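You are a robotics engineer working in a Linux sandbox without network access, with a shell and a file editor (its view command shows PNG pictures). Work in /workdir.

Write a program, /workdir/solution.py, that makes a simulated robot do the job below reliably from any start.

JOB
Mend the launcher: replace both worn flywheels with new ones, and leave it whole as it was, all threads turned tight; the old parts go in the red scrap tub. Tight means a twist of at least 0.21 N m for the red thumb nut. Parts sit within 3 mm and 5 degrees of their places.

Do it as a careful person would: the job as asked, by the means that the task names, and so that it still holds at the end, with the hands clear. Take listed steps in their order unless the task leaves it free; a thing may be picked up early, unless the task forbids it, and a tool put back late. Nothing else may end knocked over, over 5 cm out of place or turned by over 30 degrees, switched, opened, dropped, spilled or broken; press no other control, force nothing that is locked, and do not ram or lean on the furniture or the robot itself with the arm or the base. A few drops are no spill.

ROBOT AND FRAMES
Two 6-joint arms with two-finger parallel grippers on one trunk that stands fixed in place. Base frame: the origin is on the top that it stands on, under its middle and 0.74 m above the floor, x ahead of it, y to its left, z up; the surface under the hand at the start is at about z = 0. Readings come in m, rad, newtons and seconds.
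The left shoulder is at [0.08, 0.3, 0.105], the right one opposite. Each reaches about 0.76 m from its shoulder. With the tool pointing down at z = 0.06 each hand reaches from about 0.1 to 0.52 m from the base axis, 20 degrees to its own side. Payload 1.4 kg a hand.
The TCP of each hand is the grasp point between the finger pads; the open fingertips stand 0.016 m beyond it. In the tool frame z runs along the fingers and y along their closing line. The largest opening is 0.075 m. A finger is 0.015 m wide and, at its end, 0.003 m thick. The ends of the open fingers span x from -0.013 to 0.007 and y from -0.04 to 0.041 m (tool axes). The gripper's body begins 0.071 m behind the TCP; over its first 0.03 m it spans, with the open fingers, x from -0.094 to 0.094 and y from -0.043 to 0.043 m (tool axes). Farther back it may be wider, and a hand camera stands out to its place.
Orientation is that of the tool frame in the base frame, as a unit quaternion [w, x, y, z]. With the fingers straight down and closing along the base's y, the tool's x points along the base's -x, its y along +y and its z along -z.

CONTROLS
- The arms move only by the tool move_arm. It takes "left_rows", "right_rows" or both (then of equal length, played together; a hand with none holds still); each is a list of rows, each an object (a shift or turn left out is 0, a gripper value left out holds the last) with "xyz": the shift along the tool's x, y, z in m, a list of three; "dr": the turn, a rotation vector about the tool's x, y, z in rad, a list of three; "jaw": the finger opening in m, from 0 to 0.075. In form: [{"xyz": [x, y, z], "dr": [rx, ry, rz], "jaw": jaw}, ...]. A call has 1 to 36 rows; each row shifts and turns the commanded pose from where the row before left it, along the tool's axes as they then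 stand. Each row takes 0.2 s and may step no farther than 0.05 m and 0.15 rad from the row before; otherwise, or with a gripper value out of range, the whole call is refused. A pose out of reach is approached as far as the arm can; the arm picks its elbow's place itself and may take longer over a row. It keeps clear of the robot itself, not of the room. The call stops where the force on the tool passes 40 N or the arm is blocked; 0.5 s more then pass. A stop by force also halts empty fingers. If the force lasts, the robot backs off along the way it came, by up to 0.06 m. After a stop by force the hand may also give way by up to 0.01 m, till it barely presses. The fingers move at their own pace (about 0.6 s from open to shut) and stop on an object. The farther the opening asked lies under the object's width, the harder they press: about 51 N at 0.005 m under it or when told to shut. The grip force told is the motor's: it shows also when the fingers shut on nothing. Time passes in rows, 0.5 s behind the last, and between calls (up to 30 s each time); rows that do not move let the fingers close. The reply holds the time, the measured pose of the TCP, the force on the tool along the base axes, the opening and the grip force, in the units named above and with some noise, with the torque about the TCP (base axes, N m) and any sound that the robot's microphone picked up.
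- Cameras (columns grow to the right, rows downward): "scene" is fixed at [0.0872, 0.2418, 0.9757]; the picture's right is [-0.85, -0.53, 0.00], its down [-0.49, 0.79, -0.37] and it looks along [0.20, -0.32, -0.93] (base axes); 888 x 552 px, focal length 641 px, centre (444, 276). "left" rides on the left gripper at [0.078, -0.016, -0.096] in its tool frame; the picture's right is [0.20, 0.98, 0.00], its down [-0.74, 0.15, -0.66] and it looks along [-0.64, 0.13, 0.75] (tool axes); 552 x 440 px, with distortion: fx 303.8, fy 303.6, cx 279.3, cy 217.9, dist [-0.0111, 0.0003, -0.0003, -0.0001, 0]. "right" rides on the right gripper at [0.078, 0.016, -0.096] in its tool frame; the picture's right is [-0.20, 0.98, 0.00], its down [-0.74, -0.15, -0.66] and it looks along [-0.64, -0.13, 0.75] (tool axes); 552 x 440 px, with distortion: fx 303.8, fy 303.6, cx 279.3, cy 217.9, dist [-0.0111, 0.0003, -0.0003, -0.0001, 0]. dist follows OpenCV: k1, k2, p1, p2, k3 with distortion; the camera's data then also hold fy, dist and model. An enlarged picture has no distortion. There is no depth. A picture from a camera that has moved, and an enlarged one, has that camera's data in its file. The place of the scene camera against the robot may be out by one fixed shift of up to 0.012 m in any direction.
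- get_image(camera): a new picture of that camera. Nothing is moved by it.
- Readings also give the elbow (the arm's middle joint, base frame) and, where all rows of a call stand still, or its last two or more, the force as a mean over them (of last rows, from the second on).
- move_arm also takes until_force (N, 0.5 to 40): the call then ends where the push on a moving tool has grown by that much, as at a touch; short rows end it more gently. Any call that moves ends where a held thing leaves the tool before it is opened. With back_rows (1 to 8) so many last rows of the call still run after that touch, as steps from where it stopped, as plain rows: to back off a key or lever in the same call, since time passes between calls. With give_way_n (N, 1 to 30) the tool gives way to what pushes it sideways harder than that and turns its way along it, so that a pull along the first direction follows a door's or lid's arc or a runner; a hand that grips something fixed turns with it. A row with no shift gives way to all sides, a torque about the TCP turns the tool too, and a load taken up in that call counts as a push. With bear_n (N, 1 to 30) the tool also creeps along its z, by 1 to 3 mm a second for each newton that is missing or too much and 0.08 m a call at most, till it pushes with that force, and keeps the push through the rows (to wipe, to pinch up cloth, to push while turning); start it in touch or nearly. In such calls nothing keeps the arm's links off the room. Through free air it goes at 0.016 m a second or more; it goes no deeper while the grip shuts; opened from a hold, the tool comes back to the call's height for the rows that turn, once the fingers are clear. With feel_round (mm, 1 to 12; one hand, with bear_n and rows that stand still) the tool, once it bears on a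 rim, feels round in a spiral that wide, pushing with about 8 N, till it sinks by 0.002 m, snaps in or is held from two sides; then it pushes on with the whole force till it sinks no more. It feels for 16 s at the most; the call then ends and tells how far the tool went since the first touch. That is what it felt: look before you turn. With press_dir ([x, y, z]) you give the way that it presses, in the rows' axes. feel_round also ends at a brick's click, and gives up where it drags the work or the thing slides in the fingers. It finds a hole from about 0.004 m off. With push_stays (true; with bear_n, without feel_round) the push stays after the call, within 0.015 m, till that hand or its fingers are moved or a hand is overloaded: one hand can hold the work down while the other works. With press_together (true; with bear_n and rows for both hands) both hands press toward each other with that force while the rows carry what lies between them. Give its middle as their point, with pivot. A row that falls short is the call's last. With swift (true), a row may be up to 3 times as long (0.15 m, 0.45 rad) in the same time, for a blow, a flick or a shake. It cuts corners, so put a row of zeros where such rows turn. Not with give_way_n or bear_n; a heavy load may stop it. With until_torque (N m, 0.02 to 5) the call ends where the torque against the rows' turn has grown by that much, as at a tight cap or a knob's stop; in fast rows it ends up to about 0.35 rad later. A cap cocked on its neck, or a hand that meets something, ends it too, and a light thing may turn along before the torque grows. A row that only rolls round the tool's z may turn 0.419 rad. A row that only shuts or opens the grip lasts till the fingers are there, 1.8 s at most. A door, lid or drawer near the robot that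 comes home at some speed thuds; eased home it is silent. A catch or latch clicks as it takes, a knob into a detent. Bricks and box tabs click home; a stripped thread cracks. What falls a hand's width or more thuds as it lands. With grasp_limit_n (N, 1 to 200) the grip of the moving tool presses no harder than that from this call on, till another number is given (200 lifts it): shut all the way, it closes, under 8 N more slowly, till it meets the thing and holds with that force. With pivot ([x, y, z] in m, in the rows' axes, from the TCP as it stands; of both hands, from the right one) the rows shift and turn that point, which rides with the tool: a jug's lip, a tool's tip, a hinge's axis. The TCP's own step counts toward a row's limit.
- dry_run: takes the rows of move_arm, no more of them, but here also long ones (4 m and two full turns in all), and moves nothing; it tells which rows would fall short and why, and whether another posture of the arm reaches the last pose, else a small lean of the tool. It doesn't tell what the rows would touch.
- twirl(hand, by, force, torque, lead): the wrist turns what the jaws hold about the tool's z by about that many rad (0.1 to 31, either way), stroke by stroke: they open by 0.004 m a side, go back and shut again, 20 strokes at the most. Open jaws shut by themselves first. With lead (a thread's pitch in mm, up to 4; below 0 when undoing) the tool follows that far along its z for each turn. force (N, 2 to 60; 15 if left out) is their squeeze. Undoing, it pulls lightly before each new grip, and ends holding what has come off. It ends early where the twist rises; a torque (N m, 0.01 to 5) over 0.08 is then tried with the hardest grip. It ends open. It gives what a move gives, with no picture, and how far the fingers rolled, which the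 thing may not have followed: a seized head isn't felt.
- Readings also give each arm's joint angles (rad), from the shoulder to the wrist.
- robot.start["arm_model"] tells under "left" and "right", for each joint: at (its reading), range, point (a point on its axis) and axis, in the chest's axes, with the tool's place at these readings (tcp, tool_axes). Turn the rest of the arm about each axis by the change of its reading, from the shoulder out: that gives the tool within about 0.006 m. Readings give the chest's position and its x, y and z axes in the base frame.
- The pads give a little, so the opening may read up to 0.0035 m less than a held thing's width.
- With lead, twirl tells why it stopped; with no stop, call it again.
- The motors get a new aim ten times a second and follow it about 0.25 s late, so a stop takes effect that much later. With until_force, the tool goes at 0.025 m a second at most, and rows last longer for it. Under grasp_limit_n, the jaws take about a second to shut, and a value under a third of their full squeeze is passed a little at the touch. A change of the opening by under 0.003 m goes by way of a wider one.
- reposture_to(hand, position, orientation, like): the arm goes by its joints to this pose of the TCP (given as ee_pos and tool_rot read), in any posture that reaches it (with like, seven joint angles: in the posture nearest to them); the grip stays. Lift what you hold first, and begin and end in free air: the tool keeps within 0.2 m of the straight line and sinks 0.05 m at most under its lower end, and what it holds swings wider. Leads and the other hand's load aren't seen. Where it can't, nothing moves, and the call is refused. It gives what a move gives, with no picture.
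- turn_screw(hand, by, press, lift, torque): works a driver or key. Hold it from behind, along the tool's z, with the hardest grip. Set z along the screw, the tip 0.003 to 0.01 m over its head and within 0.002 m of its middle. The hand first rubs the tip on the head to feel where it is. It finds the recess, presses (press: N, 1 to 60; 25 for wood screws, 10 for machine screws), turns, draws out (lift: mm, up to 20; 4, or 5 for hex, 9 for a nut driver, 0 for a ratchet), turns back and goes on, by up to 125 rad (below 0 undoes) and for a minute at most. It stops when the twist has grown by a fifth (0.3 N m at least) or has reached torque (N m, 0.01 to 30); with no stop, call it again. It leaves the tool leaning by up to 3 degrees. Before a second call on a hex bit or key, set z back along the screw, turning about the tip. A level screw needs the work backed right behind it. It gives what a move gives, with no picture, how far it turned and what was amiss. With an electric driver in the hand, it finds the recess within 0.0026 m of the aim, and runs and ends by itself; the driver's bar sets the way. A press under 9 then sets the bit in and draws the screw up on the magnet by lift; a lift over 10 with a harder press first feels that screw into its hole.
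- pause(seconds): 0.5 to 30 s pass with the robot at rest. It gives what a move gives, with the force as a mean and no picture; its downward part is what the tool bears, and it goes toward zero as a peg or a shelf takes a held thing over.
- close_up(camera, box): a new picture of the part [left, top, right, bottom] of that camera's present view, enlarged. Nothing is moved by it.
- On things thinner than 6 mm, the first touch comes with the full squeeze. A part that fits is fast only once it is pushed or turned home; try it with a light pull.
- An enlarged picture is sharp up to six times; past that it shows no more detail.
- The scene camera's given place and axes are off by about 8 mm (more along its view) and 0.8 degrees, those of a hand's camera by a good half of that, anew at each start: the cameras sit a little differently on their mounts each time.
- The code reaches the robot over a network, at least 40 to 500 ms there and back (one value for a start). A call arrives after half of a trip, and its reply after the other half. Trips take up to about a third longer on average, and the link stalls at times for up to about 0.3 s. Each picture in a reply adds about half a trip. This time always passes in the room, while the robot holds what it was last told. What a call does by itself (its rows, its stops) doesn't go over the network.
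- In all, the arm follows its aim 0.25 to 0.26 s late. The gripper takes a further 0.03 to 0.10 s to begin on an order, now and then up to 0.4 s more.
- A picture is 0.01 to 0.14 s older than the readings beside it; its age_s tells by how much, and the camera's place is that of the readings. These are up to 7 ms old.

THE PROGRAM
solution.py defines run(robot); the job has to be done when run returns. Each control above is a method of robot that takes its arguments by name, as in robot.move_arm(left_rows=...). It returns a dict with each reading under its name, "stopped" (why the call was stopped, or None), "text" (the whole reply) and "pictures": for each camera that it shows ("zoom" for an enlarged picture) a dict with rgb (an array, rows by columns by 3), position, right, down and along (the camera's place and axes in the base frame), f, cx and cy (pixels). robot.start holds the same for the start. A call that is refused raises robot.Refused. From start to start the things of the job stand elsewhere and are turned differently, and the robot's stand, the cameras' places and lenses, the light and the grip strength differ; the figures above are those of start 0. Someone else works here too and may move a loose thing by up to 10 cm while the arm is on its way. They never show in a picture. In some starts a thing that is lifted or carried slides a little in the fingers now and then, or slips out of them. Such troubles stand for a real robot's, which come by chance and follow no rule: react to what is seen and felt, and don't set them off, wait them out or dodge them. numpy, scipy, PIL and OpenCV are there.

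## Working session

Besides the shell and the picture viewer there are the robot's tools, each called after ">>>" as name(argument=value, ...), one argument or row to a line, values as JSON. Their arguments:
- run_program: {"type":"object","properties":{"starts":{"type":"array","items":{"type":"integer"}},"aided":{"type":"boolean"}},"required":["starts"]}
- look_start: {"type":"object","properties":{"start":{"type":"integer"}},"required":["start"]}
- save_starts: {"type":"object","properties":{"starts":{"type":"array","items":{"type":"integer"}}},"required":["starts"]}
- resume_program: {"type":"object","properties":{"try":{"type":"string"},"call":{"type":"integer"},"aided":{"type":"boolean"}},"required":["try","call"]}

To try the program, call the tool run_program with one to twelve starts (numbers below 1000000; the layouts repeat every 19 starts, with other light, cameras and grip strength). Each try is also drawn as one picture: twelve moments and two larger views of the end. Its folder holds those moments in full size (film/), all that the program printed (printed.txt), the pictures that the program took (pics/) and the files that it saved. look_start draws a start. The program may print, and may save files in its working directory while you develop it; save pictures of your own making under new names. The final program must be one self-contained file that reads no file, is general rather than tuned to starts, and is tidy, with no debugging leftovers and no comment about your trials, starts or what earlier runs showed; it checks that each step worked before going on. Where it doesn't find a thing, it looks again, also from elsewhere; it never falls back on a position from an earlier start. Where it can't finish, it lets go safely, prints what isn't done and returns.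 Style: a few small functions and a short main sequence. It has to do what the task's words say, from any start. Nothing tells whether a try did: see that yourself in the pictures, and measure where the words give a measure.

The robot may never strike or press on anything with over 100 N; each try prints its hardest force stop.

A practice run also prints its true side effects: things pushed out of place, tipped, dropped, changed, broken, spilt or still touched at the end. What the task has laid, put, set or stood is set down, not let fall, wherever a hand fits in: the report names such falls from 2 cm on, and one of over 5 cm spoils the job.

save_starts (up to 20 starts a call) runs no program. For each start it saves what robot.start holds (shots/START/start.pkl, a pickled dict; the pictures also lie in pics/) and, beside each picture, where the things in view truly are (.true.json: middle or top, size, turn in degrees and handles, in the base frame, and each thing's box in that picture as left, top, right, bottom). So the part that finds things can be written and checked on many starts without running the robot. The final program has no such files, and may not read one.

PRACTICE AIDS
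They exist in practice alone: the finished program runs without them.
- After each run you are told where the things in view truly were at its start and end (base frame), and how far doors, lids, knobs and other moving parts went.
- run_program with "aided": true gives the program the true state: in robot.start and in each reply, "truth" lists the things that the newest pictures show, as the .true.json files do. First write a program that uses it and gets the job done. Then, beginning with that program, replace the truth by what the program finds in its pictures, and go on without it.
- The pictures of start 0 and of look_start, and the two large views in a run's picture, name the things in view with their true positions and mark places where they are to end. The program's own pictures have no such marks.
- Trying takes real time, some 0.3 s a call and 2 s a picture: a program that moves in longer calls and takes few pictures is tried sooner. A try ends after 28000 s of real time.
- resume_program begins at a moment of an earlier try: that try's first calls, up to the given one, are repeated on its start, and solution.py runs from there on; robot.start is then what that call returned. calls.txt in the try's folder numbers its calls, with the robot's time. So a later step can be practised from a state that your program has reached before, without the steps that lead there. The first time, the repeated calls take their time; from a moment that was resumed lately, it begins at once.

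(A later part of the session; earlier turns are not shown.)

```bash
cd /workdir; ls; wc -l src/*.py; cat dev/build.sh
```

```text
dev
exp
pics
runs
shots
solution.py
src
start0
  155 src/a_geometry.py
   89 src/b_things.py
  206 src/c_vision.py
  142 src/d_hand.py
  229 src/e_bench.py
  101 src/f_plan.py
  122 src/g_moves.py
  207 src/h_handling.py
  128 src/i_job.py
 1379 total
#!/bin/bash
cd /workdir
if [ "$1" = final ]; then cat src/*.py > solution.py; else cat src/*.py dev/debug.py $1 > solution.py; fi
python3 -m pyflakes solution.py 2>/dev/null; python3 -c "import ast;ast.parse(open('solution.py').read())"; wc -l solution.py
```

```bash
cd /workdir; cat src/a*.py src/b*.py src/c*.py
```

```text
"""Mend the launcher: nuts and guard off, worn wheels to the tub, new wheels on, guard and nuts back.

Poses are 4x4 matrices in the base frame; lengths are in m, angles in rad.
"""
from collections import namedtuple
from contextlib import suppress

import cv2
import numpy as np
from scipy.spatial.transform import Rotation

UP = np.array([0.0, 0.0, 1.0])


class Trouble(Exception):
    """A step did not work, and may be tried again."""


class Stopped(Trouble):
    """A move ended early."""


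class GiveUp(Exception):
    """The job cannot be finished."""


# ---------------------------------------------------------------- poses

def pose(place=(0, 0, 0), turn=(0, 0, 0)):
    """The pose(s) with this place and rotation vector."""
    place, turn = np.broadcast_arrays(np.asarray(place, float), np.asarray(turn, float))
    T = np.tile(np.eye(4), place.shape[:-1] + (1, 1))
    T[..., :3, :3] = Rotation.from_rotvec(turn.reshape(-1, 3).copy()).as_matrix().reshape(turn.shape + (3,))
    T[..., :3, 3] = place
    return T


def framed(place, axes):
    return pose(place, Rotation.from_matrix(np.transpose(axes)).as_rotvec())


def twist(T):
    """Place and rotation vector of a pose as one 6-vector."""
    return np.r_[T[:3, 3], Rotation.from_matrix(T[:3, :3]).as_rotvec()]


def inv(T):
    return np.linalg.inv(T)


def turned(by):
    """The pose(s) turned about the vertical."""
    return pose(turn=np.multiply.outer(by, UP))


def rotate(T, v):
    return np.einsum("...ij,...j->...i", T[..., :3, :3], v)


def apply(T, points):
    return rotate(T, points) + T[..., :3, 3]


def adjoint(T):
    """Carries a small twist from the frame T to the frame that T is given in."""
    R = T[:3, :3]
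    return np.block([[R, np.cross(T[:3, 3], R.T).T], [np.zeros((3, 3)), R]])


def about(point, turn):
    return pose(point, turn) @ pose(-np.asarray(point))


def raised(T, height):
    return pose(np.multiply.outer(height, UP)) @ T


def heading(T):
    return np.arctan2(T[..., 1, 0], T[..., 0, 0])


def upright(T):
    return pose(T[..., :3, 3]) @ turned(heading(T))


def levelled(T):
    """The pose(s) T, set upright where they lean by no more than an error of measurement."""
    return np.where(T[..., 2:3, 2:3] > np.cos(0.09), upright(T), T)


def apart(A, B):
    """The level distance between two poses."""
    return np.linalg.norm(A[..., :2, 3] - B[..., :2, 3], axis=-1)


def spread(*sigmas):
    return np.diag(np.square(sigmas))


def angle(axis, u, v):
    """The turn about a unit axis that takes u toward v."""
    return np.arctan2(np.cross(u, v) @ axis, np.sum(u * v, -1) - (u @ axis) * (v @ axis))


def between(A, B, step, swing):
    """Evenly spaced poses after A up to B."""
    d = twist(inv(A) @ B)
    n = int(np.ceil(max(np.linalg.norm(d[:3]) / step, np.linalg.norm(d[3:]) / swing, 1e-6)))
    parts = np.outer(np.arange(1, n + 1) / n, d)
    return A @ pose(parts[:, :3], parts[:, 3:])


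# ---------------------------------------------------------------- arm kinematics

class Arm:
    """Base turn, three parallel hinges and two wrist joints whose axes cross."""
    JOINTS = [0, 1, 3, 4, 5, 6]
    MARGIN = np.array([0.05, 0.05, 0.05, 0.06, 0.1, 0.08])
    LEAST_BEND = 0.55

    def __init__(self, start, side):
        model, chest = start["arm_model"][side], np.array(start["chest position"])
        self.at, limits, points, axes = (np.array(model[k])[self.JOINTS] for k in ("at", "range", "point", "axis"))
        self.low, self.high = limits[:, 0] + self.MARGIN, limits[:, 1] - self.MARGIN
        self.low[2] = self.LEAST_BEND
        self.points, self.axes = points + chest, axes / np.linalg.norm(axes, axis=1)[:, None]
        self.tool = framed(model["tcp"] + chest, model["tool_axes"])
        self.wrist = self.points[5] + self.axes[5] * ((self.points[4] - self.points[5]) @ self.axes[5])

    def turn(self, joint, by):
        return about(self.points[joint], np.multiply.outer(by, self.axes[joint]))

    def forward(self, q):
        T = self.tool
        for joint in reversed(range(6)):
            T = self.turn(joint, q[..., joint] - self.at[joint]) @ T
        return T

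    def inverse(self, T):
        """Joint angles for the tool pose(s) T, elbow up; the elbow is straight where T is too far."""
        (base, shoulder, elbow, hinge), (up, across, _, _, sway, roll) = self.points[:4], self.axes
        G = T @ inv(self.tool)
        q0 = angle(up, np.cross(across, UP), apply(G, self.wrist) - base)
        G = self.turn(0, -q0) @ G
        aim = rotate(G, roll)
        lean = np.arcsin(np.clip(aim @ across, -1, 1)) - np.arcsin(roll @ across)
        q4 = lean * np.sign(np.cross(sway, roll) @ across)
        pitch = angle(across, rotate(self.turn(4, q4), roll), aim)
        q5 = angle(roll, across, rotate(self.turn(4, -q4) @ self.turn(1, -pitch) @ G, across))
        span = apply(G, self.wrist) + rotate(self.turn(1, pitch), hinge - self.wrist) - shoulder
        upper, fore = elbow - shoulder, hinge - elbow
        bend = (np.sum(span ** 2, -1) - upper @ upper - fore @ fore) / (2 * np.linalg.norm(upper) * np.linalg.norm(fore))
        q2 = np.arccos(np.clip(bend, -1, 1)) - angle(across, upper, fore)
        q1 = angle(across, apply(self.turn(2, q2), hinge) - shoulder, span)
        return self.at + np.stack([q0, q1, q2, pitch - q1 - q2, q4, q5], -1)


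# ---------------------------------------------------------------- shapes

# A convex piece, with the colours inside and outside its outline; one without colours only hides others.
Part = namedtuple("Part", "points inside outside weight", defaults=("", "", 1.0))
# Seen from above: half length, half width, corner radius and height of the outline, and bands of
# (colours, from, to) by their distance from that outline, below 0 inside it.
Pattern = namedtuple("Pattern", "length width corner height bands")
# Width between the pads, height of their touch, its distance beyond the TCP, and the way from the pin's top to the seat.
Grip = namedtuple("Grip", "width height depth entry")
Kind = namedtuple("Kind", "name parts pattern grip", defaults=(None,))


def block(length, width, low, high, x=0.0, y=0.0):
    return np.array([[x + i * length, y + j * width, z] for i in (-1, 1) for j in (-1, 1) for z in (low, high)])


def drum(radius, low, high, x=0.0):
    a = np.linspace(0, 2 * np.pi, 60, endpoint=False)
    return np.vstack([np.c_[x + radius * np.cos(a), radius * np.sin(a), np.full(60, z)] for z in (low, high)])


def rounded(length, width, corner, height):
    return np.vstack([drum(corner, 0, 0)[:60:3] + c for c in block(length - corner, width - corner, height, height)[::2]])


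def flywheel(name, colour, hub_edge, tyre_edge, weight):
    parts = [Part(drum(0.0167, 0.0202, 0.0202), *hub_edge, weight),
             Part(np.vstack([drum(0.026, 0.0013, 0.0187), drum(0.0247, 0, 0.02)]), *tyre_edge, weight)]
    bands = [(colour, -0.009, -0.001), ("light paler", -0.021, -0.012), ("wood light red", 0.01, 0.018)]
    return Kind(name, parts, Pattern(0.026, 0.026, 0.026, 0.02, bands), Grip(0.052, 0.012, 0.008, 0.034))


STUD, SHAFT = 0.11, 0.051
STUD_TOP, SHAFT_TOP = 0.124, 0.093
PITCH, THREAD = 0.00125, 0.0075

NEW = flywheel("new flywheel", "green", ("light wood dark", "green"), ("green", "wood light dark red orange"), 1.0)
WORN = flywheel("worn flywheel", "dark dimmer", ("paler", "dimmer"), ("dark light", "wood red orange paler"), 0.3)
NUT = Kind("thumb nut", [Part(drum(0.01465, 0.004, 0.0139), "red", "orange wood light dark", 0.3)],
           Pattern(0.015, 0.015, 0.015, 0.011, [("red", -0.01, -0.002), ("orange wood light dark", 0.007, 0.013)]),
           Grip(0.03, 0.011, 0.01, 0.016))
GUARD = Kind("guard", [Part(block(0.1278, 0.0258, 0.0002, 0.0078), "orange", "wood light")],
             Pattern(0.128, 0.026, 0, 0.006, [("orange red", -0.026, -0.003), ("wood light dark", 0.006, 0.016)]),
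             Grip(0.052, 0.005, 0.0125, 0.024))
TUB = Kind("scrap tub", [Part(np.vstack([rounded(0.0795, 0.0495, 0.0125, 0.035), rounded(0.0745, 0.045, 0.008, 0)]),
                              "red orange", "wood light dark", 0.3)],
           Pattern(0.08, 0.05, 0.01, 0.02, [("red", -0.016, -0.002), ("wood light dark", 0.014, 0.026)]))
TUB_WALLS = [block(0.08, 0.003, 0, 0.035, y=y) for y in (-0.047, 0.047)] + \
            [block(0.003, 0.05, 0, 0.035, x=x) for x in (-0.077, 0.077)]
LAUNCHER = Kind("launcher",
                [Part(drum(0.004, 0.1, STUD_TOP, x)) for x in (-STUD, STUD)] +
                [Part(drum(0.008, 0.012, 0.1, x)) for x in (-STUD, STUD)] +
                [Part(drum(0.004, 0.059, SHAFT_TOP, x)) for x in (-SHAFT, SHAFT)] +
                [Part(drum(0.021, 0.012, 0.058, x)) for x in (-SHAFT, SHAFT)] +
                [Part(block(0.005, 0.064, 0.012, 0.048, x)) for x in (-0.013, 0.013)] +
                [Part(block(0.1296, 0.0594, 0.012, 0.012), "light", "wood")],
                Pattern(0.13, 0.06, 0, 0.012, [("light", -0.018, -0.002), ("wood", 0.008, 0.018)]))

# The edges of both fingers that the left hand's camera sees, with the jaws shut (tool frame).
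FINGER_EDGES = np.array([
    [[5.91, -21.58, -46.04], [5.57, -7.82, -12.4], [5.57, -2.81, 15.58], [2.29, -0.83, 18.31],
     [-10.19, 0.13, 10.66], [-59.26, -2.94, -45.61]],
    [[-48.69, 1.78, -33.37], [-7.26, -0.43, 13.91], [4.31, 0.01, 15.35], [5.69, 2.38, 15.34],
     [5.94, 7.07, -12.46], [6.25, 19.63, -43.32]]]) / 1000


def underside(kind):
    length, width = kind.pattern[:2]
    if length == width:
        return drum(width, 0, 0)[:60:2]
    return np.array([[x, y, 0] for x in np.linspace(-length, length, 27) for y in (-width, 0, width)])


def finger_edges(side, opening):
    edges = FINGER_EDGES + np.multiply.outer([[-opening / 2], [opening / 2]], [0, 1, 0])
    return edges if side == "left" else edges[::-1, ::-1] * [1, -1, 1]


def hand_points(opening):
    """Points on the fingers and under the gripper's body (tool frame)."""
    points = [[x, y, -0.066] for x in np.linspace(-0.094, 0.094, 13) for y in np.linspace(-0.055, 0.055, 7)]
    for z in (0.016, 0.008, 0.0, -0.01, -0.02, -0.032, -0.046):
        back = np.interp(z, [-0.046, 0.016], [-0.059, -0.007])
        thick = np.interp(z, [-0.046, -0.012, 0.016], [0.022, 0.008, 0.003])
        points += [[x, side * (opening / 2 + y), z] for x in np.linspace(back, 0.006, int(2.5 - back / 0.01))
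                   for y in (0, thick) for side in (-1, 1)]
    return np.array(points)


# ---------------------------------------------------------------- pictures

Fit = namedtuple("Fit", "pose weight good shown")
UPPER_ROWS = 200


def wood_colour(pictures):
    """The table's colour as one camera shows it."""
    rgb = np.concatenate([p["rgb"][:UPPER_ROWS:4, ::4].reshape(-1, 3) for p in pictures]) + 1.0
    warm, yellow = np.log(rgb[:, :2] / rgb[:, 1:]).T
    return np.median(rgb[(abs(warm - 0.28) < 0.2) & (abs(yellow - 0.38) < 0.18)], 0)


def sample(image, pixels):
    pixels = pixels.astype(np.float32)
    return cv2.remap(image, pixels[..., 0], pixels[..., 1], cv2.INTER_LINEAR)


def across(pixels, normals, offsets):
    """Rows of pixels along the normals of an edge."""
    return pixels[:, None] + offsets[..., None] * normals[:, None]


def in_front(points, near=0.02):
    """A convex piece, cut off just before the lens."""
    kept, cut = points[points[:, 2] > near, None], points[points[:, 2] <= near]
    ends = kept + (cut - kept) * (near - kept[..., 2:]) / (cut - kept)[..., 2:]
    return np.vstack([kept[:, 0], ends.reshape(-1, 3)])


class View:
    """A picture sorted into colours, with its lens. Points are given in the camera's frame."""

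    def __init__(self, picture, wood):
        self.focal = np.array([picture["f"], picture.get("fy", picture["f"])])
        self.centre = np.array([picture["cx"], picture["cy"]]) - 0.5
        self.dist = picture.get("dist", np.zeros(5))
        self.image = picture["rgb"].astype(np.float32)
        r, g, b = cv2.split(cv2.GaussianBlur(self.image, (0, 0), 0.7) * np.float32([130, 95, 62] / wood) + 5)
        warm, yellow, self.brightness = np.log(r / g), np.log(g / b), np.log(r + g + b)
        tint, relief = warm + yellow, self.brightness - cv2.GaussianBlur(self.brightness, (0, 0), 4)
        vivid = (warm > 0.3) & (warm > 0.17 + 0.6 * yellow) | (warm > 0.36) & (tint > 1)
        plain = (abs(warm - 0.15) < 0.35) & (abs(yellow - 0.25) < 0.37) & ~vivid
        self.colours = {
            "orange": vivid & (yellow > 0.55 * warm),
            "red": vivid & (yellow <= 0.55 * warm) & (yellow > -0.05),
            "green": (warm < -0.25) & (yellow > 0.3),
            "wood": plain & (tint >= 0.41) & (tint <= 1) & (r > 60),
            "light": plain & (tint < 0.41) & (g > 82),
        }
        self.colours["dark"] = (warm < 0.55) & ~np.any(list(self.colours.values()), 0)
        self.colours.update(paler=relief > 0.04, dimmer=relief < -0.04)
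        self.hidden = np.zeros(r.shape, np.uint8)

    def mask(self, colours, hidden):
        return (np.any([self.colours[name] for name in colours.split()], 0) & (hidden == 0)).astype(np.float32)

    def pixels(self, points):
        x, y = np.moveaxis(points[..., :2] / np.maximum(points[..., 2:], 0.002), -1, 0)
        (k1, k2, p1, p2, k3), rr = self.dist, np.minimum(x * x + y * y, 3)
        k = 1 + rr * (k1 + rr * (k2 + rr * k3))
        bent = [x * k + 2 * p1 * x * y + p2 * (rr + 2 * x * x), y * k + p1 * (rr + 2 * y * y) + 2 * p2 * x * y]
        return np.clip(np.stack(bent, -1) * self.focal + self.centre, -9000, 9000)

    def cover(self, hidden, points, margin=3):
        """Marks what a convex piece hides."""
        points = in_front(points)
        if len(points):
            hull = cv2.convexHull(self.pixels(points).astype(np.int32))
            cv2.fillConvexPoly(hidden, hull, 1)
            cv2.polylines(hidden, [hull], True, 1, 2 * margin + 1)

    def cover_fingers(self, fingers):
        for finger in fingers:
            edge = self.pixels(finger)
            (left, top), (right, low) = edge[0] + [-60, 60], edge[-1] + 60
            shape = np.vstack([edge, [[right, low], [right, 999], [left, 999], [left, top]]]).astype(np.int32)
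            cv2.fillPoly(self.hidden, [shape], 1)
            cv2.polylines(self.hidden, [shape], True, 1, 5)
        self.hidden[int(self.centre[1] + 0.38 * self.focal[1]):] = 1

    def outline(self, points, hidden):
        """Points, pixels and outward normals along the visible outline of a convex piece."""
        points = in_front(points)
        if len(points) < 3:
            return np.zeros((0, 3)), np.zeros((0, 2)), np.zeros((0, 2))
        rays = points / points[:, 2:]
        order = cv2.convexHull(np.float32(1000 * rays[:, :2]), returnPoints=False)[:, 0]
        order = np.r_[order, order[0]]
        sides = np.diff(rays[order, :2], axis=0)
        lengths = np.linalg.norm(sides, axis=1) + 1e-12
        run = np.r_[0, np.cumsum(lengths)]
        marks = np.arange(2, run[-1] * self.focal[0], 4) / self.focal[0]
        side = np.searchsorted(run, marks) - 1
        x, y, nearness = (np.interp(marks, run, v[order]) for v in (rays[:, 0], rays[:, 1], 1 / points[:, 2]))
        edge = np.c_[x, y, np.ones_like(x)] / nearness[:, None]
        pixels, normals = self.pixels(edge), (sides[:, ::-1] * [1, -1] / lengths[:, None])[side]
        shown = ((pixels > 3) & (pixels < np.array(hidden.shape[::-1]) - 4)).all(1)
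        shown[shown] = hidden[tuple(pixels[shown].astype(int).T[::-1])] == 0
        return edge[shown], pixels[shown], normals[shown]

    def sharpen(self, pixels, normals):
        """Moves pixels along their normals to the middle of the change of colour there."""
        for _ in range(2):
            colours = sample(self.image, across(pixels, normals, np.arange(-3, 3.1, 0.5)))
            inner, outer = colours[:, :2].mean(1, keepdims=True), colours[:, -2:].mean(1, keepdims=True)
            share = ((colours - outer) * (inner - outer)).sum(2) / (((inner - outer) ** 2).sum(2) + 1e-6)
            pixels = pixels + normals * np.clip(6.5 * (np.clip(share, -0.2, 1.2).mean(1) - 0.5), -1.5, 1.5)[:, None]
        return pixels

    def borders(self, part, pixels, normals, reach):
        """Where the part's inside colour meets its outside colour near each pixel, and whether it does."""
        offsets, n = np.arange(-reach - 4.0, reach + 5), 2 * reach + 1
        inner, outer = (sample(self.mask(colours, self.hidden), across(pixels, normals, offsets))
                        for colours in (part.inside, part.outside))
        score = sum(inner[:, k:k + n] for k in (0, 1, 2)) * sum(outer[:, k:k + n] for k in (6, 7, 8)) / 9
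        best = (score + 0.1 * (inner[:, 3:3 + n] + outer[:, 5:5 + n]) - 0.3 * abs(offsets[4:-4]) / (reach + 3)).argmax(1)
        return self.sharpen(pixels + (best - reach)[:, None] * normals, normals), score[range(len(best)), best] > 0.6

    def align(self, T, prior, doubt, points, pixels, normals, weights, reach):
        """Robust least squares for the pose T that lays points on edges; doubt is the prior's covariance."""
        firm = inv(doubt)
        for step in range(6):
            seen = apply(T, points)
            miss = ((self.pixels(seen) - pixels) * normals).sum(1)
            slope = normals * self.focal / seen[:, 2:]
            slope = np.c_[slope, -(slope * seen[:, :2]).sum(1) / seen[:, 2]] @ T[:3, :3]
            J, scale = np.c_[slope, np.cross(points, slope)], max(0.6, reach / (3 + step))
            weighted = J.T * weights / (1 + (miss / scale) ** 2) ** 2 / max(1, scale) ** 2
            change = -np.linalg.solve(weighted @ J + firm, weighted @ miss + firm @ twist(inv(prior) @ T))
            T = T @ pose(change[:3], change[3:])
        return T, weighted @ J, int((abs(miss) < 1.2).sum())

    def fit(self, parts, prior, doubt, start=None, reaches=(20, 10, 5, 3)):
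        """Fits the outlines of a thing's parts, upper ones first, to the picture."""
        result = Fit(prior if start is None else start, np.zeros((6, 6)), 0, 0)
        for reach in reaches:
            T, hidden, matches, shown = result.pose, self.hidden.copy(), [], 0
            for part in parts:
                edge, pixels, normals = self.outline(apply(T, part.points), hidden)
                self.cover(hidden, apply(T, part.points))
                if part.inside and len(edge):
                    pixels, found = self.borders(part, pixels, normals, reach)
                    matches.append([v[found] for v in (apply(inv(T), edge), pixels, normals,
                                                       np.full(len(edge), part.weight))])
                    shown += len(edge)
            if not matches:
                return result._replace(good=0, shown=0)
            result = Fit(*self.align(T, prior, doubt, *map(np.concatenate, zip(*matches)), reach), shown)
        return result

    def fit_mount(self, given, fingers):
        """The camera's true pose in the tool frame, from where it sees the fingers."""
        def edge_points(T):
            ends = zip(fingers[:, :-1].reshape(-1, 3), fingers[:, 1:].reshape(-1, 3))
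            points, normals = [], []
            for a, b in ends:
                dx, dy = self.pixels(apply(T, b)) - self.pixels(apply(T, a))
                n = int(np.clip(np.hypot(dx, dy) / 4, 2, 12))
                points += list(np.linspace(a, b, n + 2)[1:-1])
                normals += [np.array([dy, -dx]) / np.hypot(dx, dy)] * n
            return np.array(points), np.array(normals)

        def contrast(pixels, step):
            return sample(self.brightness, pixels + step) - sample(self.brightness, pixels - step)

        prior = inv(given)
        points, normals = edge_points(prior)
        shifts = np.mgrid[-9:9.1:0.6, -9:9.1:0.6, -15:15.1:1.2].reshape(3, -1).T / 1000
        score = np.clip(contrast(self.pixels(apply(prior, points) + shifts[:, None]), 2 * normals), -0.5, 0.5).mean(1)
        T = pose(shifts[score.argmax()]) @ prior
        doubt = adjoint(given) @ spread(0.003, 0.003, 0.005, 0.005, 0.005, 0.005) @ adjoint(given).T
        for reach in (4, 3, 2):
            pixels, offsets = self.pixels(apply(T, points)), np.arange(-reach, reach + 0.1, 0.5)
            steps = contrast(across(pixels, normals, offsets), 1.5 * normals[:, None])
            pixels, found = self.sharpen(pixels + offsets[steps.argmax(1), None] * normals, normals), steps.max(1) > 0.15
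            T, _, _ = self.align(T, prior, doubt, points[found], pixels[found], normals[found], 8.0, reach)
        return inv(T)

    def from_above(self, camera, cells, colours, hidden):
        """At each of a level grid of cells: 1 where it shows these colours, -1 where others, 0 where unseen."""
        offsets = cells - camera[:3, 3]
        steep = np.linalg.norm(offsets[..., :2], axis=-1) < -2.4 * offsets[..., 2]
        signs = 2 * self.mask(colours, hidden) - (hidden == 0)
        return sample(signs, self.pixels(offsets @ camera[:3, :3])) * steep

    def spot(self, camera, pattern, base, cells, wanted):
        """Score and place of the best match of a pattern that stands at height base on one of the wanted cells."""
        cell = cells[1, 0, 0] - cells[0, 0, 0]
        maps = [self.from_above(camera, cells + (base + pattern.height) * UP, colours, self.hidden)
                for colours, _, _ in pattern.bands]
        half = int((pattern.length + 0.03) / cell)
        grid, best = np.moveaxis(np.mgrid[-half:half + 1, -half:half + 1] * cell, 0, -1), (0.0, None)
        if (maps[0] > 0.5).sum() < 10:
            return best
        for yaw in [0] if pattern.length == pattern.width else np.radians(range(0, 180, 5)):
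            beyond = abs(grid @ turned(yaw)[:2, :2]) - [pattern.length, pattern.width] + pattern.corner
            distance = np.linalg.norm(np.maximum(beyond, 0), axis=-1) + np.minimum(beyond.max(-1), 0) - pattern.corner
            kernels = [(distance >= low) & (distance <= high) for _, low, high in pattern.bands]
            scores = [cv2.filter2D(m, -1, k / k.sum(), borderType=cv2.BORDER_CONSTANT) for m, k in zip(maps, kernels)]
            score = (np.min(scores, 0) + np.mean(scores, 0)) / 2 * wanted
            if score.max() > best[0]:
                best = score.max(), pose(cells.reshape(-1, 3)[score.argmax()] + base * UP, yaw * UP)
        return best
```

```bash
cd /workdir; cat src/d*.py src/e*.py
```

```text
# ---------------------------------------------------------------- hands

def camera_pose(picture):
    return framed(picture["position"], [picture["right"], picture["down"], picture["along"]])


def pointing_down(place, yaw=0.0, tilt=0.0):
    """A tool pose with the fingers down and tilted forward about their closing line."""
    return pose(place) @ turned(yaw) @ pose(turn=[0, np.pi - tilt, 0])


class Hand:
    """An arm with its gripper and camera. It is given true poses, and allows for the errors of its readings."""
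    LEANS = np.array(sorted(np.arange(-0.6, 1.2, 0.02), key=abs))

    def __init__(self, robot, side):
        self.robot, self.side, self.arm = robot, side, Arm(robot.start, side)
        self.outward = 1 if side == "left" else -1
        self.errors = np.zeros(9)  # six joint offsets and a shift of the base
        self.sent = self.wood = None
        self.load = self.hold = None  # what it holds, and the tool's pose in that thing's frame
        self.missed = []  # poses that it did not get to
        self.take(robot.start)
        self.mount = inv(self.arm.forward(self.q)) @ camera_pose(robot.start["pictures"][side])

    def take(self, reply):
        w, *xyz = reply[self.side + "_tool_rot"]
        self.q = self.arm.inverse(pose(reply[self.side + "_ee_pos"], Rotation.from_quat([*xyz, w]).as_rotvec()))
        self.opening, self.twist, self.text = reply[self.side + "_width"], reply[self.side + "_moment"][2], reply["text"]

    def at(self, q, errors=None):
        errors = self.errors if errors is None else errors
        return pose(errors[6:]) @ self.arm.forward(q + errors[:6])

    @property
    def tool(self):
        return self.at(self.q)

    def joints(self, T):
        return self.arm.inverse(pose(-self.errors[6:]) @ T) - self.errors[:6]

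    def slack(self, T):
        """How far the pose(s) T keep the joints from their limits; below 0 is out of reach."""
        q = self.joints(T)
        return np.minimum(q - self.arm.low, self.arm.high - q).min(-1)

    def polar(self, T):
        x, y = np.moveaxis(T[..., :2, 3] - self.arm.points[0, :2], -1, 0)
        return np.hypot(x, y), np.arctan2(y, x)

    def clear_of_base(self, T):
        """Whether at the pose(s) T the camera and the backs of the fingers keep off the arm's own base."""
        corners = pose([[0.09, -0.018 * self.outward, -0.11], [0, 0.057, -0.046], [0, -0.057, -0.046]])
        return (self.polar(T[..., None, :, :] @ corners)[0].min(-1) > 0.077) | (T[..., 2, 3] > 0.1)

    def station(self, radius, azimuth, height, roll=0.0, tilt=0.0):
        """A tool pose given about the arm's base."""
        place = self.arm.points[0] * [1, 1, 0] + [radius * np.cos(azimuth), radius * np.sin(azimuth), height]
        return pointing_down(place, azimuth + roll, tilt)

    def leaned(self, T):
        """The pose(s) T, leaned about the TCP as little as it takes to reach them."""
        axis = rotate(turned(self.polar(T)[1]), [0, -1, 0])
        options = about(T[..., None, :3, 3], self.LEANS[:, None] * axis[..., None, :]) @ T[..., None, :, :]
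        best = np.minimum(self.slack(options), 0).argmax(-1)
        return np.take_along_axis(options, best[..., None, None, None], -3)[..., 0, :, :]

    def play(self, *steps, catch_up=0.0, swing=0.14, **options):
        """Goes through poses; a number sets the jaws. It first makes up for this share of the tool's lag."""
        here, rows = self.arm.forward(self.q), []
        sent = here if self.sent is None else self.sent @ pose(*np.split(catch_up * twist(inv(self.sent) @ here), 2))
        for step in steps:
            if np.isscalar(step):
                rows.append({"jaw": float(step)})
                continue
            for T in between(sent, self.arm.forward(self.joints(step)), 0.045, swing):
                shift, turn = np.split(twist(inv(sent) @ T), 2)
                rows.append({"xyz": shift.round(4).tolist(), "dr": turn.round(3).tolist()})  # as the robot rounds them
                sent = sent @ pose(*rows[-1].values())
        self.sent = None
        for first in range(0, len(rows), 36):
            reply = self.robot.move_arm(**{self.side + "_rows": rows[first:first + 36]}, **options)
            self.take(reply)
            if reply["stopped"]:
                raise Stopped(f"the {self.side} hand was stopped ({reply['stopped']})")
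        self.sent = None if "out of reach" in self.text else sent

    def miss(self, T):
        """The shift and turn, in the base axes, that the tool lacks to T."""
        return np.r_[T[:3, 3] - self.tool[:3, 3], twist(T @ inv(self.tool))[3:]]

    def settle(self, T, within):
        """Comes down on T till it is there; always from above, so that friction acts the same way."""
        self.missed.append(T)
        for _ in range(6):
            self.play(raised(T, 0.01), raised(T, 0.004), T, T, T, catch_up=0.7)
            miss = self.miss(T)
            if max(np.linalg.norm(miss[:2]), abs(miss[2]) / 2, *abs(miss[3:]) / 10) < within or miss[2] < -0.012:
                break
        if np.linalg.norm(miss[:2]) > 0.004 or abs(miss[2]) > 0.007:
            raise Trouble(f"the {self.side} hand does not get to its place")
        self.missed.pop()

    def steady_twist(self):
        self.take(self.robot.pause(seconds=0.5))
        return self.twist

    def shoot(self):
        return self.robot.get_image(camera=self.side)["pictures"][self.side], self.q, self.opening

    def get_to_know(self, shots):
        """Learns the camera's colours and how it sits on the gripper."""
        self.wood = wood_colour([picture for picture, _, _ in shots])
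        mounts = [View(picture, self.wood).fit_mount(self.mount, finger_edges(self.side, opening))
                  for picture, _, opening in shots]
        change = np.median([twist(inv(self.mount) @ mount) for mount in mounts], 0)
        self.mount = self.mount @ pose(change[:3], change[3:])

    def view(self, shot=None):
        picture, q, opening = shot or self.shoot()
        view = View(picture, self.wood)
        view.hand, view.q = self, q
        view.cover_fingers(apply(inv(self.mount), finger_edges(self.side, opening)))
        return view

    def holds(self, thing):
        return abs(self.opening - thing.kind.grip.width + 0.001) < 0.004

    def check_load(self, view):
        """Measures how the load lies in the fingers, and marks what it hides."""
        parts, T, A = self.load.kind.parts, inv(self.hold @ self.mount), adjoint(self.hold)
        if not self.holds(self.load):
            raise Trouble(f"the {self.load.name} slipped out of the fingers")
        fit = view.fit(parts, T, A @ spread(0.003, 0.0004, 0.003, 0.015, 0.06, 0.01) @ A.T, reaches=(30, 15, 8, 4, 3))
        if fit.good >= max(14, 0.4 * fit.shown):
            self.hold = inv(self.mount @ fit.pose)
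        view.cover(view.hidden, apply(inv(self.hold @ self.mount), parts[-1].points), 5)

    def camera(self, view, errors=None):
        return self.at(view.q, errors) @ self.mount


# ---------------------------------------------------------------- what is known of the bench

CELL = 0.002
CELLS = np.stack(np.broadcast_arrays(*np.mgrid[-0.12:0.68:CELL, -0.8:0.8:CELL], 0.0), -1)
GAPS = np.arange(0, 0.0241, 0.004)


def cell_of(points):
    index = np.rint((points[..., :2] - CELLS[0, 0, :2]) / CELL).astype(np.int32)
    return np.clip(index, 0, np.int32(CELLS.shape[:2]) - 1)


def footprint(points):
    mask = np.zeros(CELLS.shape[:2], np.uint8)
    return cv2.fillConvexPoly(mask, cv2.convexHull(cell_of(points)[:, ::-1].copy()), 1)


def grown(image, by):
    size = 2 * round(by / CELL) + 1
    return cv2.dilate(image, cv2.getStructuringElement(cv2.MORPH_ELLIPSE, (size, size)))


class Thing:
    """Its place is where it was last known, None while it is held. Its seat is its pose on the launcher or tub."""

    def __init__(self, kind, seat=None, on=None):
        self.kind, self.name, self.seat, self.on = kind, kind.name, seat, on
        self.place, self.lost = None, False


class Bench:
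    """The things, the free table, and a Kalman filter of both hands' errors and the launcher's x, y and yaw."""
    HAND_DOUBT = [0.02, 0.015, 0.015, 0.05, 0.05, 0.05, 0.012, 0.012, 0.008]
    LOOK_NOISE = spread(0.001, 0.001, 0.001, 0.005, 0.005, 0.005)
    LOOSE = spread(0.02, 0.02, 0.004, 0.012, 0.012, 0.15)
    ASKEW = spread(0.02, 0.02, 0.02, 0.4, 0.3, 0.15)
    LEVELS = (0.0, 0.02, 0.04, 0.06, 0.08, 0.1, 0.12)  # where a dropped thing is looked for

    def __init__(self, robot):
        self.hands = [Hand(robot, "left"), Hand(robot, "right")]
        self.state, self.doubt = np.zeros(21), spread(*self.HAND_DOUBT, *self.HAND_DOUBT, 0.05, 0.05, 0.2)
        self.hands[0].errors, self.hands[1].errors = self.state[:9], self.state[9:18]
        self.launcher, self.tub = Thing(LAUNCHER), Thing(TUB)
        self.guard = Thing(GUARD, pose([0, 0, 0.1]), self.launcher)
        self.nuts = [Thing(NUT, pose([x, 0, 0.108]), self.launcher) for x in (-STUD, STUD)]
        self.worn = [Thing(WORN, pose([x, 0, 0.059]), self.launcher) for x in (-SHAFT, SHAFT)]
        self.new = [Thing(NEW, wheel.seat) for wheel in self.worn]
        self.things = [*self.nuts, self.guard, *self.worn, *self.new, self.tub, self.launcher]
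        self.bare, self.busy = np.zeros(CELLS.shape[:2], bool), None

    def set_place(self, thing, place):
        thing.place, thing.lost = place, False
        for rider in self.things:
            if rider.on is thing:
                self.set_place(rider, place @ rider.seat)

    def seat(self, thing):
        return self.launcher.place @ thing.seat

    def launcher_pushed(self, by=0.002):
        self.doubt[18:, 18:] += spread(by, by, 5 * by)

    def parts(self, thing):
        """The parts of a thing; the launcher's include whatever sits on it."""
        if thing is not self.launcher:
            return thing.kind.parts
        riders = [part._replace(points=apply(rider.seat, part.points))
                  for rider in self.things if rider.on is thing for part in rider.kind.parts]
        return sorted(riders + LAUNCHER.parts, key=lambda part: -part.points[:, 2].mean())

    def expected(self, view, thing):
        """The thing's pose in the camera's frame, its slopes to the filter's state, and its covariance."""
        hand = view.hand

        def relative(state):
            place = pose([*state[18:20], 0], state[20] * UP) if thing is self.launcher else thing.place
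            return inv(hand.camera(view, state[:9] if hand is self.hands[0] else state[9:18])) @ place

        T = relative(self.state)
        J = np.transpose([twist(inv(T) @ relative(self.state + step)) for step in 1e-5 * np.eye(21)]) / 1e-5
        A = adjoint(inv(hand.mount @ T))
        return T, J, J @ self.doubt @ J.T + A @ self.LOOK_NOISE @ A.T

    def spot(self, view, thing, near=None, level=0.0):
        """Score and place of the best match for a thing; a match close to the place near counts for more."""
        covered = self.guard.on is thing
        pattern, base = (GUARD.pattern, self.guard.seat[2, 3]) if covered else (thing.kind.pattern, 0.0)
        cells = CELLS[::2, ::2]
        wanted = np.ones(cells.shape[:2])
        if near is not None:
            wanted -= np.minimum(np.linalg.norm(cells - near[:3, 3] * [1, 1, 0], axis=-1), 0.3)
        for twin in self.things:
            if twin is not thing and twin.kind is thing.kind and twin.place is not None and not twin.lost:
                wanted *= np.linalg.norm(cells[..., :2] - twin.place[:2, 3], axis=-1) > 1.5 * pattern.length
        score, place = view.spot(view.hand.camera(view), pattern, base + level, cells, wanted)
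        if place is None:
            return 0.0, None
        flipped = near is not None and np.cos(heading(place) - heading(near)) < 0
        return score, raised(place, -base) @ turned(np.pi * flipped)

    def locate(self, view, thing, close=False):
        """Sets the thing's place from a picture, and tells how sure that is (m); None if it isn't seen.

        From close by, a little of the launcher's outline will do if it is where it was expected.
        """
        camera, parts = view.hand.camera(view), self.parts(thing)
        T, _, doubt = self.expected(view, thing)
        score, spotted = self.spot(view, thing, camera @ T)
        starts = [T] + ([inv(camera) @ spotted] if score > 0.3 else [])
        fit, *others = (view.fit(parts, start, doubt + self.LOOSE) for start in starts)
        if others and others[0].good > 1.1 * fit.good:
            fit = others[0]
        as_expected = close and np.linalg.norm(twist(inv(T) @ fit.pose)[:3]) < 0.015
        if fit.good < max(0.5 * fit.shown, 60 if thing is self.launcher and not as_expected else 14):
            return None
        if thing is self.launcher:
            after = self.learn(view, fit)
        else:
            self.set_place(thing, levelled(camera @ fit.pose))
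            after = inv(inv(doubt + self.LOOSE) + 0.3 * fit.weight)
        arm = thing.kind.pattern.length - thing.kind.pattern.width
        return np.sqrt(after[0, 0] + after[1, 1] + after[5, 5] * arm ** 2)

    def learn(self, view, fit):
        """Updates the filter from a fit of the launcher; returns the covariance of where it was seen."""
        T, J, doubt = self.expected(view, self.launcher)
        miss, weight = twist(inv(T) @ fit.pose), 0.3 * fit.weight
        if miss @ weight @ np.linalg.solve(np.eye(6) + doubt @ weight, miss) > 40:
            self.launcher_pushed(max(0.003, np.linalg.norm(miss[:2]), abs(miss[5]) / 5))
            T, J, doubt = self.expected(view, self.launcher)
        fit, before = view.fit(self.parts(self.launcher), T, doubt, fit.pose, (4, 3)), self.state.copy()
        for _ in range(3):
            gain = self.doubt @ J.T @ inv(doubt)
            self.state[:] = before + gain @ (twist(inv(T) @ fit.pose) + J @ (self.state - before))
            T, J, doubt = self.expected(view, self.launcher)
        gain, after = self.doubt @ J.T @ inv(doubt), inv(inv(doubt) + 0.3 * fit.weight)
        self.doubt -= gain @ (doubt - after) @ gain.T
        self.set_place(self.launcher, view.hand.camera(view) @ fit.pose)
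        return after

    def lie(self, views, thing, place):
        """How a dropped thing lies near a place, maybe askew: the median of its fits in all pictures that show it."""
        changes = []
        for view in views:
            T = inv(view.hand.camera(view)) @ place
            fit = view.fit(thing.kind.parts, T, self.ASKEW, reaches=(30, 30, 20, 20, 10, 5, 3))
            if fit.good > max(14, 0.6 * fit.shown):
                changes.append(twist(inv(T) @ fit.pose))
        return levelled(place @ pose(*np.split(np.median(changes, 0), 2))) if changes else place

    def find(self, views, thing):
        """Looks through pictures for a thing, wherever it is; tells whether it was found."""
        near = thing.place
        dropped = near is not None and thing.kind.grip
        levels = self.LEVELS if dropped else [0.0]
        matches = [(*self.spot(view, thing, near, level), view) for view in views for level in levels]
        for score, place, view in sorted(matches, key=lambda match: -match[0])[:18]:
            if score < 0.35:
                break
            thing.place = self.lie(views, thing, place) if dropped else place
            if thing is self.launcher:
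                self.state[18:] = *place[:2, 3], heading(place)
                self.launcher_pushed(0.01)
            if self.locate(view, thing):
                if thing.kind is NUT and np.linalg.norm(twist(inv(self.seat(thing)) @ thing.place)[:3] * [2, 2, 1]) < 0.022:
                    thing.on, thing.place = self.launcher, self.seat(thing)
                return True
        thing.place = near
        return False

    def off_seat(self, view, thing):
        """How far a thing stands off its seat on the launcher, just located in this picture; None if not seen."""
        above = [part._replace(points=apply(inv(thing.seat), part.points), inside="")
                 for part in self.parts(self.launcher) if part.points[:, 2].min() > thing.seat[2, 3] + 0.003
                 and abs(part.points[:, 0].mean() - thing.seat[0, 3]) > 0.01]
        T, sway = inv(view.hand.camera(view)) @ thing.place, 0.05 if thing.kind is GUARD else 0.003
        doubt = spread(0.0005, 0.0005, 0.01, sway, sway, 0.003)
        fit = max((view.fit(above + thing.kind.parts, T, doubt, T @ pose(rise * UP)) for rise in (0, 0.012, 0.03)),
                  key=lambda fit: fit.good)
        if fit.good < 14 or fit.good < 0.5 * fit.shown:
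            return None
        return apply(inv(T) @ fit.pose, underside(thing.kind))[:, 2].max()

    def note_table(self, view):
        """Marks where the picture shows bare table, and where something coloured that isn't known."""
        camera, hidden = view.hand.camera(view), view.hidden.copy()
        for thing in self.things:
            if thing.place is not None:
                view.cover(hidden, apply(inv(camera) @ thing.place, np.vstack([p.points for p in thing.kind.parts])), 8)
        self.bare |= view.from_above(camera, CELLS, "wood", hidden) > 0.9
        self.bare &= view.from_above(camera, CELLS, "green red orange", hidden) < 0.9

    def heights(self, without=None):
        """Maps of how high things stand within each of GAPS of a cell; the unknown counts as standing."""
        known, owned = np.full(CELLS.shape[:2], -1, np.float32), np.zeros(CELLS.shape[:2], np.uint8)
        for thing in self.things:
            if thing.place is not None:
                for points in TUB_WALLS if thing is self.tub else [part.points for part in thing.kind.parts]:
                    points = apply(thing.place, points)
                    mask = footprint(points)
                    owned |= mask
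                    if thing is not without:
                        known[mask > 0] = np.maximum(known[mask > 0], points[:, 2].max())
        free = cv2.morphologyEx(self.bare | grown(owned, 0.046), cv2.MORPH_CLOSE, np.ones((7, 7)))
        depth = CELL * cv2.distanceTransform(1 - free, cv2.DIST_L2, 5)
        known = np.where(free, known, np.minimum(0.03 + 2 * depth, 0.07))
        leaflets = cv2.morphologyEx(1 - free, cv2.MORPH_OPEN, np.ones((21, 61))) & (CELLS[..., 0] > 0.35)
        behind = CELL * np.cumsum(np.maximum.accumulate(leaflets), 0)
        known = np.maximum(known, np.where(behind > 0, np.minimum(0.02 + 2.3 * behind, 0.28), -1))
        if self.tub.place is not None:  # other work lies beyond the tub
            y = self.tub.place[1, 3]
            beyond = (CELLS[..., 1] - y) * np.sign(y - self.launcher.place[1, 3]) > 0.1
            known = np.maximum(known, np.where(beyond & ~grown(owned, 0.046).astype(bool), 0.07, -1))
        robot = [drum(0.055, 0, 0.5)]
        for hand in self.hands:
            base = hand.arm.points[0] * [1, 1, 0]
            robot += [drum(0.04, 0, 0.16) + base, block(0.05, 0.112, 0, 0.04) + base]
        for points in robot:
            known = np.maximum(known, np.where(footprint(points), points[:, 2].max(), -1))
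        return np.array([grown(np.float32(known), gap) for gap in GAPS])


def tightness(heights, poses, points):
    """0 where points riding on each pose have ample room to their sides, up to 1 where they touch something."""
    points = points @ np.swapaxes(poses[..., :3, :3], -1, -2) + poses[..., None, :3, 3]
    i, j = np.moveaxis(cell_of(points), -1, 0)
    return np.mean([(points[..., 2] < height[i, j]).any(-1) for height in heights], 0)
```

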